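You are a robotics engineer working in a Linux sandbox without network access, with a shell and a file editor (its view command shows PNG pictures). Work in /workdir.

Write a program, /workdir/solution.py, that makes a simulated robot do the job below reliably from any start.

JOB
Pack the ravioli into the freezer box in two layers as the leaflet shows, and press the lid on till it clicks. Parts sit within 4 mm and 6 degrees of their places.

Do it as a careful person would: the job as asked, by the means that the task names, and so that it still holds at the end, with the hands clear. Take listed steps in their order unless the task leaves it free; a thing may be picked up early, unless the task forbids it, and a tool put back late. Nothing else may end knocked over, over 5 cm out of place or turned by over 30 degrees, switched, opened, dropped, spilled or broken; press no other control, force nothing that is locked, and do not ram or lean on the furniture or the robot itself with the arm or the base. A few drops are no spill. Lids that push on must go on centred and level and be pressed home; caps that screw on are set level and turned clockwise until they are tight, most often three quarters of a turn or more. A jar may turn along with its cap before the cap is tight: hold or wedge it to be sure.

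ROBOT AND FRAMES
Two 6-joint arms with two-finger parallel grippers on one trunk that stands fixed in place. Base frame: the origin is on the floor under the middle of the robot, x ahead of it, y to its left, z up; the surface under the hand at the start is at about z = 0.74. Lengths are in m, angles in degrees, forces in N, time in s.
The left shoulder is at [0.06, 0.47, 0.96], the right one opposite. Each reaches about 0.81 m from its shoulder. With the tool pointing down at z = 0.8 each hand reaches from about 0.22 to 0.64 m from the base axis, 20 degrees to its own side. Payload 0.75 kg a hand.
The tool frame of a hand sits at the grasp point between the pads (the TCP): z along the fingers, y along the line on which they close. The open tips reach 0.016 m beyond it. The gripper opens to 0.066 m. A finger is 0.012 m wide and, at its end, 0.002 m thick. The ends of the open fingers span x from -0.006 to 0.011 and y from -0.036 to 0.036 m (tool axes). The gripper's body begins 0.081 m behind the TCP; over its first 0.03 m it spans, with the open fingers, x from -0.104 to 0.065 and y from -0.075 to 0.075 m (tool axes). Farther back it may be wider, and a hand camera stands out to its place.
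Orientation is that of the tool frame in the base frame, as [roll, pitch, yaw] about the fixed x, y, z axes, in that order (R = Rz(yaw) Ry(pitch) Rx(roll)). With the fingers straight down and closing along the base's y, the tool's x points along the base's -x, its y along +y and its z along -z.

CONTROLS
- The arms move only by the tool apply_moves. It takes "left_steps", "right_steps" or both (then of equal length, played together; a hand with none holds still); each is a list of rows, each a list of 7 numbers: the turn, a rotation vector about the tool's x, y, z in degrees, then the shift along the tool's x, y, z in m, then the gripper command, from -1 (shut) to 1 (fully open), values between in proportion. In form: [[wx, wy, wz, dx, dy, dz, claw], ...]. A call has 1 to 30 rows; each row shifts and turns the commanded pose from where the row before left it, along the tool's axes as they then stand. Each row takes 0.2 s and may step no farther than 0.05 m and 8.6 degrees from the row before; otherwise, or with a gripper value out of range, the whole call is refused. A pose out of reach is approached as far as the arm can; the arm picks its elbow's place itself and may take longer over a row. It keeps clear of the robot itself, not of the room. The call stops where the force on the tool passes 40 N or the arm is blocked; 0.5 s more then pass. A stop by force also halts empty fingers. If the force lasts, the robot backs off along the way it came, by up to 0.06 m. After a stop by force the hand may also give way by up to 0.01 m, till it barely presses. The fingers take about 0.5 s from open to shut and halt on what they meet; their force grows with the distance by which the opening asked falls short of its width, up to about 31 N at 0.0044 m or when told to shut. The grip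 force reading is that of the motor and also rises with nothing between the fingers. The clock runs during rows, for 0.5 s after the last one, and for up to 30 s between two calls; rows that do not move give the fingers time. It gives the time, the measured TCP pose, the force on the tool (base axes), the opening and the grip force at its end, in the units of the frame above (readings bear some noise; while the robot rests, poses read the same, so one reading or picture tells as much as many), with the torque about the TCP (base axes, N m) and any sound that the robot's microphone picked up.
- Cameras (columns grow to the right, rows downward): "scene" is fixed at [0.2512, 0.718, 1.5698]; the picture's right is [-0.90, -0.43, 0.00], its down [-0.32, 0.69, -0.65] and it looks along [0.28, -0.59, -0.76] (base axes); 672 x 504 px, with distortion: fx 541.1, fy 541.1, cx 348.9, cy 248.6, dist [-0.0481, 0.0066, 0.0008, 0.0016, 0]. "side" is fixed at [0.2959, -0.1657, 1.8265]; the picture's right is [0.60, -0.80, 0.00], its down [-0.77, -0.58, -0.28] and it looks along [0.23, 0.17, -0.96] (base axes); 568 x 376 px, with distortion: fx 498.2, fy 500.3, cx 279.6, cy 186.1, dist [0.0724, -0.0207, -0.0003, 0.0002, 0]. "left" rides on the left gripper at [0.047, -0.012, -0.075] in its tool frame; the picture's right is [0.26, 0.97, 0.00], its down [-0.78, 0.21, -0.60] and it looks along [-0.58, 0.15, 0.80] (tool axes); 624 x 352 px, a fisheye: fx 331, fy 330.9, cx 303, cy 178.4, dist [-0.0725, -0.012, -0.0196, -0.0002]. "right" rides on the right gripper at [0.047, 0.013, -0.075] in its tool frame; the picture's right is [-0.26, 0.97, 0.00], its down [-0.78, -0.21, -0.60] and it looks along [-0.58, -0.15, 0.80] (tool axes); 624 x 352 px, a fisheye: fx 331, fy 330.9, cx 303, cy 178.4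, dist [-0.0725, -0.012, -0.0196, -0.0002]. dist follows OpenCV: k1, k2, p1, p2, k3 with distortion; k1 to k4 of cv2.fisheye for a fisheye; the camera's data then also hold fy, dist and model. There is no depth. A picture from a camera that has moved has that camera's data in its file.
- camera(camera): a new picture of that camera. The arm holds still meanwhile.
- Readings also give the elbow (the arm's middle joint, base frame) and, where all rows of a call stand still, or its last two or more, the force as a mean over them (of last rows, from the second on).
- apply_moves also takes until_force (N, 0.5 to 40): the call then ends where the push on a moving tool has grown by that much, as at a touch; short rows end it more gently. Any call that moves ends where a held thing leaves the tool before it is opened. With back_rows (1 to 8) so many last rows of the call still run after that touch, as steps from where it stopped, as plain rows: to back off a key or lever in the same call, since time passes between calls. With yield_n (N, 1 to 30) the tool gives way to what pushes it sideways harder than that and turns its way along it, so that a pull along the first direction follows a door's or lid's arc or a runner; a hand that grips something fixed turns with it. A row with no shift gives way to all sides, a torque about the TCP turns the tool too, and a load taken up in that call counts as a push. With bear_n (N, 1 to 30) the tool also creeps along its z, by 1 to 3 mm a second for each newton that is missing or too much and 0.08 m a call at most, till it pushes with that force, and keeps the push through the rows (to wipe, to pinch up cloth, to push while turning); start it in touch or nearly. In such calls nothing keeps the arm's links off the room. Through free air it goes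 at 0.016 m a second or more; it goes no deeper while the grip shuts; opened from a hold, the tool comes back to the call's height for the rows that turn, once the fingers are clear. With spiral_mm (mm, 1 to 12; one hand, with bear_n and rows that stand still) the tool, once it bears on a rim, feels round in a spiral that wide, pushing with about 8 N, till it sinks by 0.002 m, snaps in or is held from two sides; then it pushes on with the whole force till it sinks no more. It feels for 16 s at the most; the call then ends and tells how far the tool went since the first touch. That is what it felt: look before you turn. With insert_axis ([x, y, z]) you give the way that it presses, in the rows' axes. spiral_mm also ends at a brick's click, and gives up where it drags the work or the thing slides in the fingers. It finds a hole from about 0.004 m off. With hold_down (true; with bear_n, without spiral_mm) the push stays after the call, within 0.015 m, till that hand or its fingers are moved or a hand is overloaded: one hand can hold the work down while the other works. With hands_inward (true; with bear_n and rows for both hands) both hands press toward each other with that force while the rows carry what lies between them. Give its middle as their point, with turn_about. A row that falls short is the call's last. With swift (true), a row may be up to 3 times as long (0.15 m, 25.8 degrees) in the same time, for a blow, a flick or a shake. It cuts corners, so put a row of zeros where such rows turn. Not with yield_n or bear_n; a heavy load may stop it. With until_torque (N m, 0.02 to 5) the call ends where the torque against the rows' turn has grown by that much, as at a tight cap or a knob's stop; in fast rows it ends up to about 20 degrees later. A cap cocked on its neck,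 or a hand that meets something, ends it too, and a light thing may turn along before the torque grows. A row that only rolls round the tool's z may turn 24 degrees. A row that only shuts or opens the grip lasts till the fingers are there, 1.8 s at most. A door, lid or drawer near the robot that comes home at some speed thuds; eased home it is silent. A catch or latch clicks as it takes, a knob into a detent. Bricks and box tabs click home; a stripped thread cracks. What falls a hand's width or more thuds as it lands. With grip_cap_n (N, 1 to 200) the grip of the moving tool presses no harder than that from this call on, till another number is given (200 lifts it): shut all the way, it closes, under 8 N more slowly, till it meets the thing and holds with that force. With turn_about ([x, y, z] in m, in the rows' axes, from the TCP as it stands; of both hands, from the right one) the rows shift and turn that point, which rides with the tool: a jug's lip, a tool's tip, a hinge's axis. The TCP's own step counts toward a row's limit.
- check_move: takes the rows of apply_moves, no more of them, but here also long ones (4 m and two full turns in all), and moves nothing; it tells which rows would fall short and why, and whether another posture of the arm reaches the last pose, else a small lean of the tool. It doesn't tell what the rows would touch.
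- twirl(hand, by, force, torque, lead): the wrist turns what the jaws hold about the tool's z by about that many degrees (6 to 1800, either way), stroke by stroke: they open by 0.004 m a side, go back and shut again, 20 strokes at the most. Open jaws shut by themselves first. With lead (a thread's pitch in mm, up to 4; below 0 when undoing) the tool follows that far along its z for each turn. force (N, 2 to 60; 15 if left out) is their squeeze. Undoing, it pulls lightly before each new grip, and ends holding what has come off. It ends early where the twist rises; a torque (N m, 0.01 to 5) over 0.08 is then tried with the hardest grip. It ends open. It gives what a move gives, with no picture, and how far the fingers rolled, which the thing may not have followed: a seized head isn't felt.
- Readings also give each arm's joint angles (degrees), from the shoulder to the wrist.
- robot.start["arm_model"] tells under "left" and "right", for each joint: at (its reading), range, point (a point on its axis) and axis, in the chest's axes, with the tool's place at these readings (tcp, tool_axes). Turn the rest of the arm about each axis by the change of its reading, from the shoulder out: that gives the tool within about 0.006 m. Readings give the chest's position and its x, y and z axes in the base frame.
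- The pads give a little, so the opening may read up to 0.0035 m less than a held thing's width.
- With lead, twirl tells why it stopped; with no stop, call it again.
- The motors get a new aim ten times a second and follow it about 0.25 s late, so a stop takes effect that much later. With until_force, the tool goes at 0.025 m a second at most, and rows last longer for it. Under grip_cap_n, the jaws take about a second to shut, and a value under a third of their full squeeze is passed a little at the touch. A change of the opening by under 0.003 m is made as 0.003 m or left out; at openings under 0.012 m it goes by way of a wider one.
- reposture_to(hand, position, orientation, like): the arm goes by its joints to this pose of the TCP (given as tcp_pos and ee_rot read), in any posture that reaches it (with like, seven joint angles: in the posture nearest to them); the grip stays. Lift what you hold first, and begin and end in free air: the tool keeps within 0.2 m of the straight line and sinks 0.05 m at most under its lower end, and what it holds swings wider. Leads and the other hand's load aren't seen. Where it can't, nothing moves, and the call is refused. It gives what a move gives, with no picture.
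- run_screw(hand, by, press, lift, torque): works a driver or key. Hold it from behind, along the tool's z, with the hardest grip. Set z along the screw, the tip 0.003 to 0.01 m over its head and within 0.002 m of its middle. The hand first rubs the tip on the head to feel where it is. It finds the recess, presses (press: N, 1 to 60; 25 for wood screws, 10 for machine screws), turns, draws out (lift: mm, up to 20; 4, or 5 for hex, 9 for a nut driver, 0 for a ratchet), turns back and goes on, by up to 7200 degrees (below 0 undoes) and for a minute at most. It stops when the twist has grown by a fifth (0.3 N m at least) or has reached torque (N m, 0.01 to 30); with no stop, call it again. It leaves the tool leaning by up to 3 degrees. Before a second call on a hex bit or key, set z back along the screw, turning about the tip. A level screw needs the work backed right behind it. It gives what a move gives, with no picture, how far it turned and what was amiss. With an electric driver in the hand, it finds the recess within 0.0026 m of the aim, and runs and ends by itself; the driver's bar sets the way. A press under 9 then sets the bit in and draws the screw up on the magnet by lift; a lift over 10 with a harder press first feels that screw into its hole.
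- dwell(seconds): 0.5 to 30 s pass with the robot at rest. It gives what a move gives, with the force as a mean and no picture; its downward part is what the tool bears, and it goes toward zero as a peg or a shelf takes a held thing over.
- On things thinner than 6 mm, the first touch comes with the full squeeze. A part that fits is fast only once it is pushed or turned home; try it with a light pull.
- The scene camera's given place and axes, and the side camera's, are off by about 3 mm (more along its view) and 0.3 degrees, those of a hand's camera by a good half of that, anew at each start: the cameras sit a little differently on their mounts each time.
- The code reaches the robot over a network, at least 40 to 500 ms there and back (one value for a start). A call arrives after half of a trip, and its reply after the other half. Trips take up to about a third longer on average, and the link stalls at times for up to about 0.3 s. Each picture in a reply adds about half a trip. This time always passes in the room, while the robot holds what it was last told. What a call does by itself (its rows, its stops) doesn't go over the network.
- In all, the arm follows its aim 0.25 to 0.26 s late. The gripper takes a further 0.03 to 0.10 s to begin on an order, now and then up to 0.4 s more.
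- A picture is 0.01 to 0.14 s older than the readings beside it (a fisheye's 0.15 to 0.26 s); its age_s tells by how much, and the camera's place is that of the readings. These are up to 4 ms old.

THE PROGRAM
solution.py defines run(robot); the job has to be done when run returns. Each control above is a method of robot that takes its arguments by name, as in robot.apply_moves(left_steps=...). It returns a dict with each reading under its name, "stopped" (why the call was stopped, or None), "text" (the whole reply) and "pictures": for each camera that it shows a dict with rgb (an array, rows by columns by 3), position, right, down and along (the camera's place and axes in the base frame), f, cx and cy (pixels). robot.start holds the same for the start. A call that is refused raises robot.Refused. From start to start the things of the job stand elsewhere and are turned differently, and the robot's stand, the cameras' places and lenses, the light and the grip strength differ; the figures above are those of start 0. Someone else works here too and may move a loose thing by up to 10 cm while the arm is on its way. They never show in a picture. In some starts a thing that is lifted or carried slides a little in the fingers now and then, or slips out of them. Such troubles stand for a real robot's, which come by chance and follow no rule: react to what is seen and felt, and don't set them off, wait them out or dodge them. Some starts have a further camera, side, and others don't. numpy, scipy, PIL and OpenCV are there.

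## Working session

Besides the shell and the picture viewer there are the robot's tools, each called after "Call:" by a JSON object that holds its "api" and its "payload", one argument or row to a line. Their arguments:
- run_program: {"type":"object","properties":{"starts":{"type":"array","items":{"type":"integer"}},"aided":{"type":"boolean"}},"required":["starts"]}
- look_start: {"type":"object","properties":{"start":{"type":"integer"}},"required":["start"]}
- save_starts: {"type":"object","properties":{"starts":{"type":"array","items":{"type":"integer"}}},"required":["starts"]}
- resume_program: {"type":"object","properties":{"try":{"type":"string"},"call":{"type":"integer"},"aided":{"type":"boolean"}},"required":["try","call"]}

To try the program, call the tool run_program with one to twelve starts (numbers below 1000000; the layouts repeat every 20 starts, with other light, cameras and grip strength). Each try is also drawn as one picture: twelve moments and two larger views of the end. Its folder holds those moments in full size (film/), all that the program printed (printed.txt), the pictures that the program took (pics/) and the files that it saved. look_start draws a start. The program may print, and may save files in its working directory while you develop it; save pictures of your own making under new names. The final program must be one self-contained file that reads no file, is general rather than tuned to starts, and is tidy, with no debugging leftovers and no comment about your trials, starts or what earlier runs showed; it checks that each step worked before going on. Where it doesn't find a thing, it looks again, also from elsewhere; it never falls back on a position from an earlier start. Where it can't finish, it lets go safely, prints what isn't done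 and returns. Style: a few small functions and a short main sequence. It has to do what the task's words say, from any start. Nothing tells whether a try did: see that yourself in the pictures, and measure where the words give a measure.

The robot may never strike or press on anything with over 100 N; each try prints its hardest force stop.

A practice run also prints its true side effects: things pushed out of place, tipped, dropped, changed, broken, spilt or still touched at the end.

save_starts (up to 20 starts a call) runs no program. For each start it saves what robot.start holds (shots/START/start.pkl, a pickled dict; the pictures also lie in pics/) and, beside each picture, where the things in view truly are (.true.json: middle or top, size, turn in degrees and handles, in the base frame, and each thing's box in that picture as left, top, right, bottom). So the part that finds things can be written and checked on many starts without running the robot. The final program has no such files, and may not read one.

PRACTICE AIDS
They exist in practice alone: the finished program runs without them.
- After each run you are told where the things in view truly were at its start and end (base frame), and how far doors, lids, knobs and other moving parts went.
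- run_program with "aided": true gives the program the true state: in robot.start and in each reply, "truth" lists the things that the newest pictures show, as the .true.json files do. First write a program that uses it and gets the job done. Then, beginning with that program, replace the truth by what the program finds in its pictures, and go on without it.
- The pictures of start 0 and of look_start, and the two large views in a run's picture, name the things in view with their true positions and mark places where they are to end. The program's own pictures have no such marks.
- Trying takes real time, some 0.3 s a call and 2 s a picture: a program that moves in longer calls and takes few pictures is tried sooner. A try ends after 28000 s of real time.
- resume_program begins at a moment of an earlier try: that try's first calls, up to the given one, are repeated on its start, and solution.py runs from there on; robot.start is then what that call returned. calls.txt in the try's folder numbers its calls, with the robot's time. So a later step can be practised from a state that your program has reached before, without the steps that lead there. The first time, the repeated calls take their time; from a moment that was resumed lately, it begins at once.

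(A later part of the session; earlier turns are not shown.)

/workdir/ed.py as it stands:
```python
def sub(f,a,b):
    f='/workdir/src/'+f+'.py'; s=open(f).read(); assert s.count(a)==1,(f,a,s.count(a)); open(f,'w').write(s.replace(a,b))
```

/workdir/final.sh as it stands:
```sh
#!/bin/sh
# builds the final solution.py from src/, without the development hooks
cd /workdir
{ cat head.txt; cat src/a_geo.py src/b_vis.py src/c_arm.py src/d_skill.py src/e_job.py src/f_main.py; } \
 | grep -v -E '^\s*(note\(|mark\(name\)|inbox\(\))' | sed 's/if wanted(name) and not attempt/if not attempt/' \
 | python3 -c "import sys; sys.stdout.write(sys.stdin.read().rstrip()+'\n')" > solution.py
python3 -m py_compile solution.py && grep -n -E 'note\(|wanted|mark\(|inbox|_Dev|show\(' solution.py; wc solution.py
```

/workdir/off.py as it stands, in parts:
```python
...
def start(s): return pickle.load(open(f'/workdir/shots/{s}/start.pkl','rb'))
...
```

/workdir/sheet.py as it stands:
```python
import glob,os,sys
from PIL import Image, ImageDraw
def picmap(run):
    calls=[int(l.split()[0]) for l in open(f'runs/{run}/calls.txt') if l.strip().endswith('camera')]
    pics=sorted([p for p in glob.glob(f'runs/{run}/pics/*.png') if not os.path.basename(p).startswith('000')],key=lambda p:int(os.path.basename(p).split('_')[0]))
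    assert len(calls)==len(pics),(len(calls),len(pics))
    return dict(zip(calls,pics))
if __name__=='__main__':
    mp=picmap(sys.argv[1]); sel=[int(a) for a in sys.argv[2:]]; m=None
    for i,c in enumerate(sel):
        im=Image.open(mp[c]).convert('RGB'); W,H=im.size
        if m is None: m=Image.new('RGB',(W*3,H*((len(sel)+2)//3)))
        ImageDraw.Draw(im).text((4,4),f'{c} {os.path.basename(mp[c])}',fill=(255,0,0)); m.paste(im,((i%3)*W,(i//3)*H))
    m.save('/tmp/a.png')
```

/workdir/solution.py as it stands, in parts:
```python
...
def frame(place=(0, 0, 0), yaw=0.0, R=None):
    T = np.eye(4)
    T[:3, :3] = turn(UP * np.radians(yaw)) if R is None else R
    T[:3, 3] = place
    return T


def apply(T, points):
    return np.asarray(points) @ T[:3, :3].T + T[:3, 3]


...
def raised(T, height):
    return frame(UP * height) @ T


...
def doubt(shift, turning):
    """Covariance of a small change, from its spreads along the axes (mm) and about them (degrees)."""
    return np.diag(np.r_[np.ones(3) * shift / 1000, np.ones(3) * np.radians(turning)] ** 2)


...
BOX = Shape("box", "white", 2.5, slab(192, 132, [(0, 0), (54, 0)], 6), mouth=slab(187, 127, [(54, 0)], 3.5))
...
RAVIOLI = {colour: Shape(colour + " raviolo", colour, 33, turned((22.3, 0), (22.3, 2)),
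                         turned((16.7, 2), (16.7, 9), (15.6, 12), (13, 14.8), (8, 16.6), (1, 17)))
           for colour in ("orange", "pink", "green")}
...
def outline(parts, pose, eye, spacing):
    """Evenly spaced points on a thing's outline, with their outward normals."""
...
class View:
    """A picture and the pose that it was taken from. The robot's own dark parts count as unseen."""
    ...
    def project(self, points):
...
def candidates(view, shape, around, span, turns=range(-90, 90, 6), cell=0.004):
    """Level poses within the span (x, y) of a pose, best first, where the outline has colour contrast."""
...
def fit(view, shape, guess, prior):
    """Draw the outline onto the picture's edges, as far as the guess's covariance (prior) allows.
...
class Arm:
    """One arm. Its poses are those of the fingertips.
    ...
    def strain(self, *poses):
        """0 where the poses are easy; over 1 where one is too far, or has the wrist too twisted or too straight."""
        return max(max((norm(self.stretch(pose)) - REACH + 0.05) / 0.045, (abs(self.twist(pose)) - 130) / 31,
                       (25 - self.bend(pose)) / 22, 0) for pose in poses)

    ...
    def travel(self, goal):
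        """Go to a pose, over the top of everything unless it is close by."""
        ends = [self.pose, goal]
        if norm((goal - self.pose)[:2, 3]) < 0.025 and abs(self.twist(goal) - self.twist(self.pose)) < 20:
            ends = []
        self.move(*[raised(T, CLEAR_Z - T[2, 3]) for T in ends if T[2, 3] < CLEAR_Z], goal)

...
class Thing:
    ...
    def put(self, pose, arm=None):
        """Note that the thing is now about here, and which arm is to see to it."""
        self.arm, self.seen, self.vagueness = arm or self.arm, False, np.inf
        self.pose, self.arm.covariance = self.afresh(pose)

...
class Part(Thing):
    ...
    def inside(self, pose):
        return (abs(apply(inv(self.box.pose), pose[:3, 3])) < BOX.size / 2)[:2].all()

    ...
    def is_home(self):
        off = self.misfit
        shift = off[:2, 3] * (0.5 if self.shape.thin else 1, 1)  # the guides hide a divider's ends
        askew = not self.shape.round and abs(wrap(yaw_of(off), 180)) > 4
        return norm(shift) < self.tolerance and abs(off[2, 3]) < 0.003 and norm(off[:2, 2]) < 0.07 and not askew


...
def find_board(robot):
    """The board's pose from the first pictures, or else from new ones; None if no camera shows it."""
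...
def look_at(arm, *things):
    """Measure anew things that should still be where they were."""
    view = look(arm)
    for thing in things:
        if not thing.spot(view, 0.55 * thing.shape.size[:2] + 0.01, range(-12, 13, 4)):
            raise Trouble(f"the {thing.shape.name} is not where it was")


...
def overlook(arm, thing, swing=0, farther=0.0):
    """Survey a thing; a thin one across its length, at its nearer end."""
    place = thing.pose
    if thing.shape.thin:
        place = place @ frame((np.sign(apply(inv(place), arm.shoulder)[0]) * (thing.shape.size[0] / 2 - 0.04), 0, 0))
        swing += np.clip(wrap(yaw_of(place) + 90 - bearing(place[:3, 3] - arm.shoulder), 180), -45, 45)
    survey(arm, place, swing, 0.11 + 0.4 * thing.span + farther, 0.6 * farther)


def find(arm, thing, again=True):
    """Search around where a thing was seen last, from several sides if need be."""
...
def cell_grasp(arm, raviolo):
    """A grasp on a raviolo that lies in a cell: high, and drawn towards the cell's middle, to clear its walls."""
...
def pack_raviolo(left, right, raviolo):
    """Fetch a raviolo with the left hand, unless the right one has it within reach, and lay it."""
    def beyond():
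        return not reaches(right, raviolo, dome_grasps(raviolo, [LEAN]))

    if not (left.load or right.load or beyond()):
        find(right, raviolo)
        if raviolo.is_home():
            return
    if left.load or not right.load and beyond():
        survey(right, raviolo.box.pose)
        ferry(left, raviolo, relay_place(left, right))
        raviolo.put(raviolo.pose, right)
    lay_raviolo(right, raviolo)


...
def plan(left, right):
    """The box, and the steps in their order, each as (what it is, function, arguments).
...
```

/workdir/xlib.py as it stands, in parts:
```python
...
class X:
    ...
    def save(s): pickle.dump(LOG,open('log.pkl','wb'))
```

View /tmp/a.png

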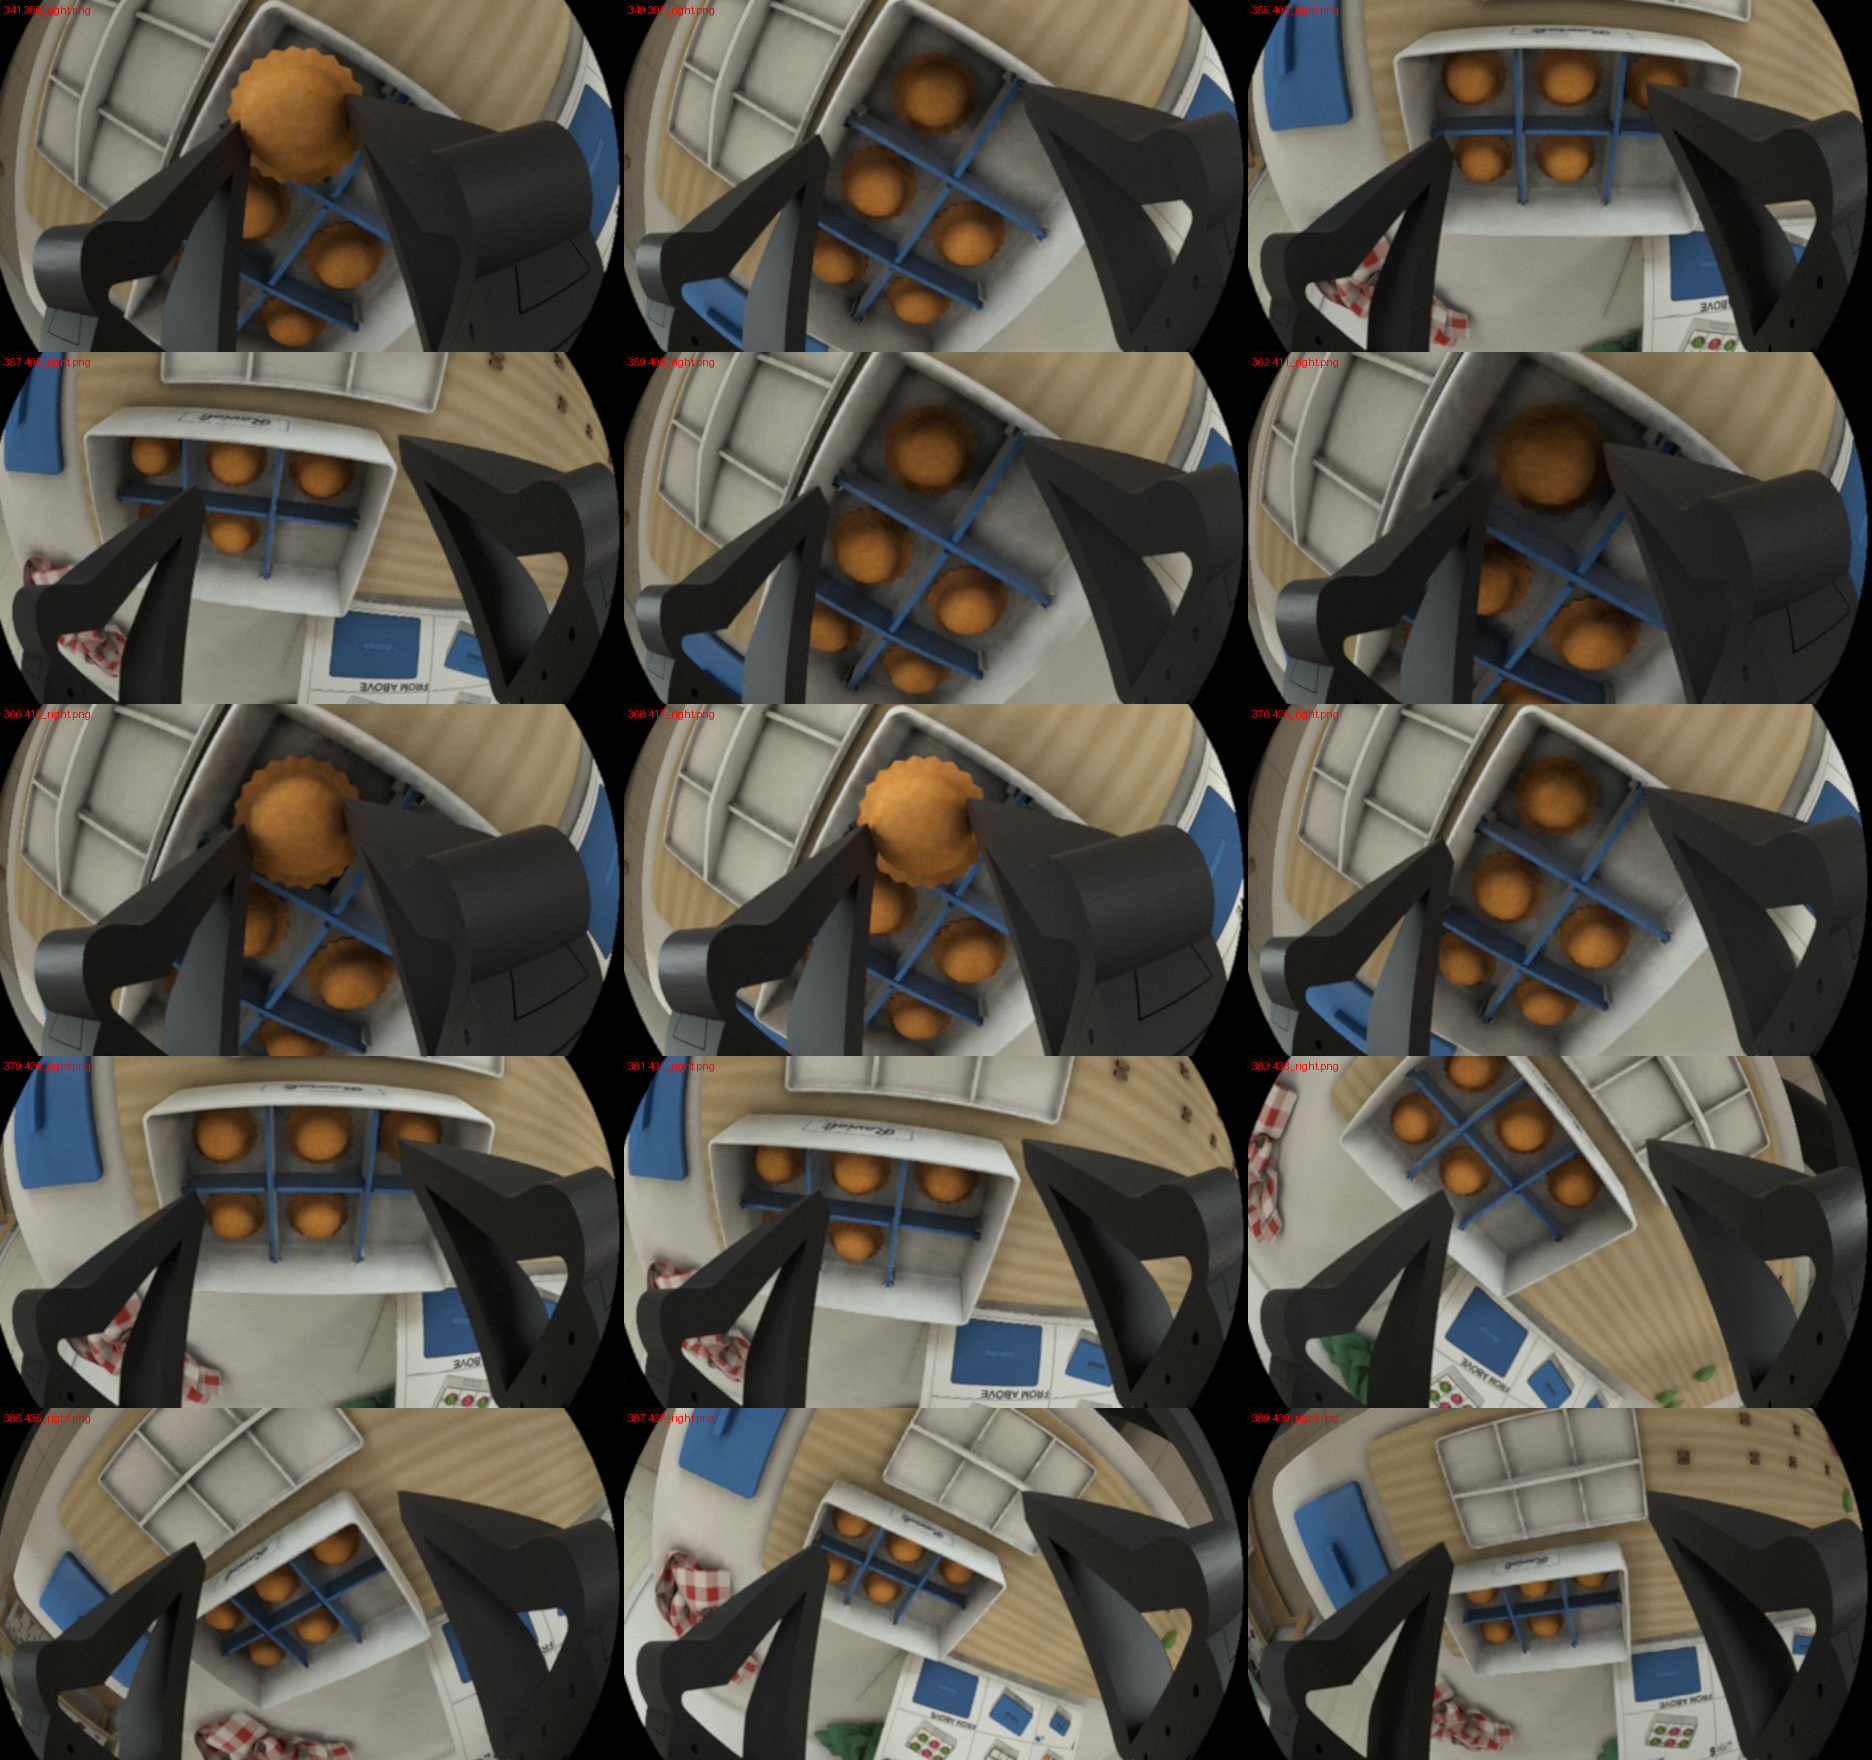

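```bash
cd /workdir && cat runs/036_start231/pics/431_right.json | head -c 900; echo; cat > t63.py <<'E'
import json,sys,numpy as np,cv2
from PIL import Image, ImageDraw
from sheet import picmap
import solution as s
from solution import *
def load(p):
    j=json.load(open(p.replace('.png','.json'))); j['rgb']=np.array(Image.open(p).convert('RGB')); return j
mp=picmap('036_start231')
sel=[349,357,376,381,383,385,387,389,391,396,398,400]
tiles=[]
for c in sel:
    pic=load(mp[c]); v=View(pic); v.unseen&=cv2.dilate((v.rgb.max(2)<60).astype(np.uint8),np.ones((1,1)))>-1
    g=frame((0.496,-0.342,0.752),91)
    best=max((fit(v,BOX,x,doubt((12,12,6),(3,3,4))) for x in [g,*islice(candidates(v,BOX,g,(0.04,0.04),range(-8,9,4)),3)]),key=lambda f:f.share)
    b=best.pose; r=b@frame((0.0616,0.0339,0.004))
    pose=v.pose; v=View(pic); v.unseen[:]=False; v.unseen|=(v.rgb.max(2)<70)&(np.ptp(v.log,axis=2)<0.3)&False
    f=fit(v,RAVIOLI['orange'],r,doubt((12,12,0.6),(0.3,0.3,5)))
    print(c,'box',round(best.share,2),'rav',round(f.share,2),(apply(inv(b),f.pose[:3,3])*1000).round(1),'vague',round(np.trace(f.doubt[:2,:2])**.5*1000,1),'eye',(apply(inv(b),v.eye)*1000).round())
    px=v.project(outline(RAVIOLI['orange'].parts,f.pose,v.eye,0.002)[0]); m=px.mean(0).astype(int)
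    im=Image.fromarray(pic['rgb']).crop((m[0]-60,m[1]-60,m[0]+60,m[1]+60)).resize((360,360),Image.LANCZOS); d=ImageDraw.Draw(im)
    for p in (px-m+60.5)*3: d.ellipse((p[0]-1,p[1]-1,p[0]+1,p[1]+1),fill=(0,255,255))
    d.text((4,4),str(c),fill=(255,0,0)); tiles.append(im)
M=Image.new('RGB',(360*4,360*3))
for i,t in enumerate(tiles): M.paste(t,((i%4)*360,(i//4)*360))
M.save('/tmp/a.png')
E
python3 t63.py
```

```text
{"position": [0.3641, -0.3168, 0.9669], "right": [-0.1974, 0.979, 0.0497], "down": [0.8032, 0.1325, 0.5809], "along": [0.5621, 0.1546, -0.8124], "f": 331.0, "cx": 303.0, "cy": 178.4, "fy": 330.9, "dist": [-0.0725, -0.012, -0.0196, -0.0002], "model": "fisheye", "age_s": 0.235}
349 box 0.48 rav 1.0 [61.3 31.4  3.8] vague 0.4 eye [ 78.  24. 184.]
357 box 0.83 rav 0.61 [61.5 31.1  3.9] vague 0.9 eye [ 29. 129. 216.]
376 box 0.4 rav 1.0 [63.9 35.4  3.9] vague 0.5 eye [ 73.  28. 190.]
381 box 0.82 rav 0.23 [61.3 19.3  4.3] vague 1.1 eye [ 29. 132. 215.]
383 box 0.79 rav 0.32 [63.8 33.2  3.6] vague 0.9 eye [-55.  95. 241.]
385 box 0.7 rav 0.21 [59.2 17.7  4.7] vague 1.2 eye [121. 151. 238.]
387 box 0.79 rav 0.24 [63.  14.8  4.2] vague 1.7 eye [-73. 193. 303.]
389 box 0.74 rav 0.13 [61.8  7.2  4.8] vague 2.3 eye [ 57. 235. 304.]
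391 box 0.81 rav 0.19 [63.4 15.7  4.2] vague 1.3 eye [ 16. 158. 243.]
396 box 0.81 rav 0.53 [63.1 35.9  3.9] vague 1.2 eye [  6. 169. 305.]
398 box 0.78 rav 0.3 [65.4 32.6  3.7] vague 1.1 eye [-96. 111. 322.]
400 box 0.82 rav 0.21 [62.2 18.4  4.6] vague 1.5 eye [135. 188. 327.]
```

View /tmp/a.png

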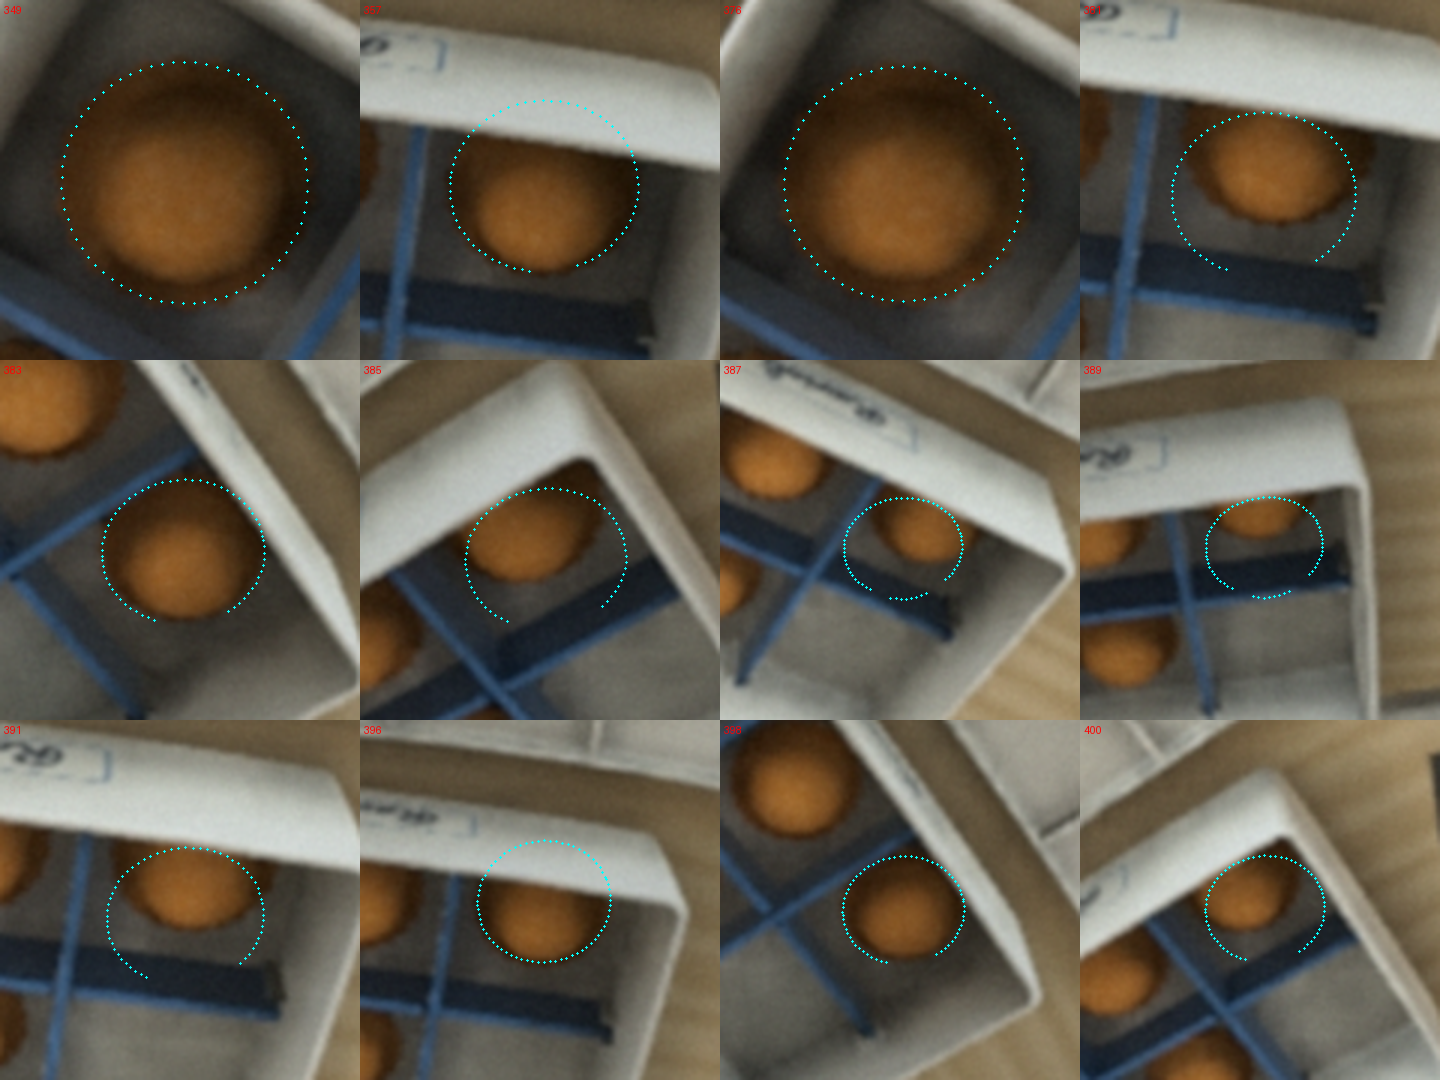

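```bash
cd /workdir && python3 - <<'E'
from ed import sub
sub('d_skill','''    """Survey a thing; a thin one across its length, at its nearer end."""
    place = thing.pose
''','''    """Survey a thing; a thin one across its length, at its nearer end; a raviolo in a cell first from above."""
    place = thing.pose
    if thing.shape.round and thing.inside(place) and not swing:
        arm.travel(raised(thing.base @ cell_grasp(arm, thing), 0.065 + farther))
        return
''')
sub('e_job','''        find(right, raviolo)
        if raviolo.is_home():
''','''        find(right, raviolo)
        if raviolo.inside(raviolo.pose):  # one picture of both tells best how it sits
            look_at(right, raviolo.box, raviolo)
        if raviolo.is_home():
''')
E
./final.sh && diff solution.py old/final_036.py; cat > t64.py <<'E'
import pickle,numpy as np
from solution import *
import solution as s
for k in range(20):
    st=pickle.load(open(f'shots/{k}/start.pkl','rb'))
    class R: start=st
    board=find_board(R); L,A=Arm(R,'left',board),Arm(R,'right',board)
    box,steps=plan(L,A); box.put(board@frame((0.072,-0.295,0),90))
    goals=[]; A.travel=goals.append; out=[]
    for name,f,*a in steps:
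        if 'raviolo' in name:
            r=a[-1]
            for off in ((0.002,0.003,0),(-0.012,0.015,0)):
                r.put(box.pose@r.place@frame(off),A)
                for far in (0,0.03):
                    overlook(A,r,0,far); g=goals[-1]
                    out.append((A.strain(g),(g[2,3]-box.pose[2,3])*1000,norm((g-r.pose)[:2,3])*1000))
    out=np.array(out); print(k,'strain max',out[:,0].max().round(2),'height',out[:,1].min().round(),out[:,1].max().round(),'aside',out[:,2].max().round(1))
E
python3 t64.py
```

```text
 1151  6876 54093 solution.py
681c681
<     """Survey a thing; a thin one across its length, at its nearer end; a raviolo in a cell first from above."""
---
>     """Survey a thing; a thin one across its length, at its nearer end."""
683,685d682
<     if thing.shape.round and thing.inside(place) and not swing:
<         arm.travel(raised(thing.base @ cell_grasp(arm, thing), 0.065 + farther))
<         return
992,993d988
<         if raviolo.inside(raviolo.pose):  # one picture of both tells best how it sits
<             look_at(right, raviolo.box, raviolo)
0 strain max 1.25 height 80.0 135.0 aside 4.2
1 strain max 0.77 height 80.0 135.0 aside 4.2
2 strain max 0.82 height 80.0 135.0 aside 4.2
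3 strain max 0.83 height 80.0 135.0 aside 4.2
4 strain max 0.76 height 80.0 135.0 aside 4.2
5 strain max 0.75 height 80.0 135.0 aside 4.2
6 strain max 0.8 height 80.0 135.0 aside 4.2
7 strain max 0.76 height 80.0 135.0 aside 4.2
8 strain max 0.78 height 80.0 135.0 aside 4.2
9 strain max 0.77 height 80.0 135.0 aside 4.2
10 strain max 1.3 height 80.0 135.0 aside 4.2
11 strain max 0.77 height 80.0 135.0 aside 4.2
12 strain max 0.79 height 80.0 135.0 aside 4.2
13 strain max 0.77 height 80.0 135.0 aside 4.2
14 strain max 0.75 height 80.0 135.0 aside 4.2
15 strain max 0.77 height 80.0 135.0 aside 4.2
16 strain max 0.72 height 80.0 135.0 aside 4.2
17 strain max 0.74 height 80.0 135.0 aside 4.2
18 strain max 0.8 height 80.0 135.0 aside 4.2
19 strain max 0.8 height 80.0 135.0 aside 4.2
```

```bash
cd /workdir && cp solution.py old/final_037.py; cp -r src old/src14; awk 'length>120' solution.py | wc -l
```

```text
0
```

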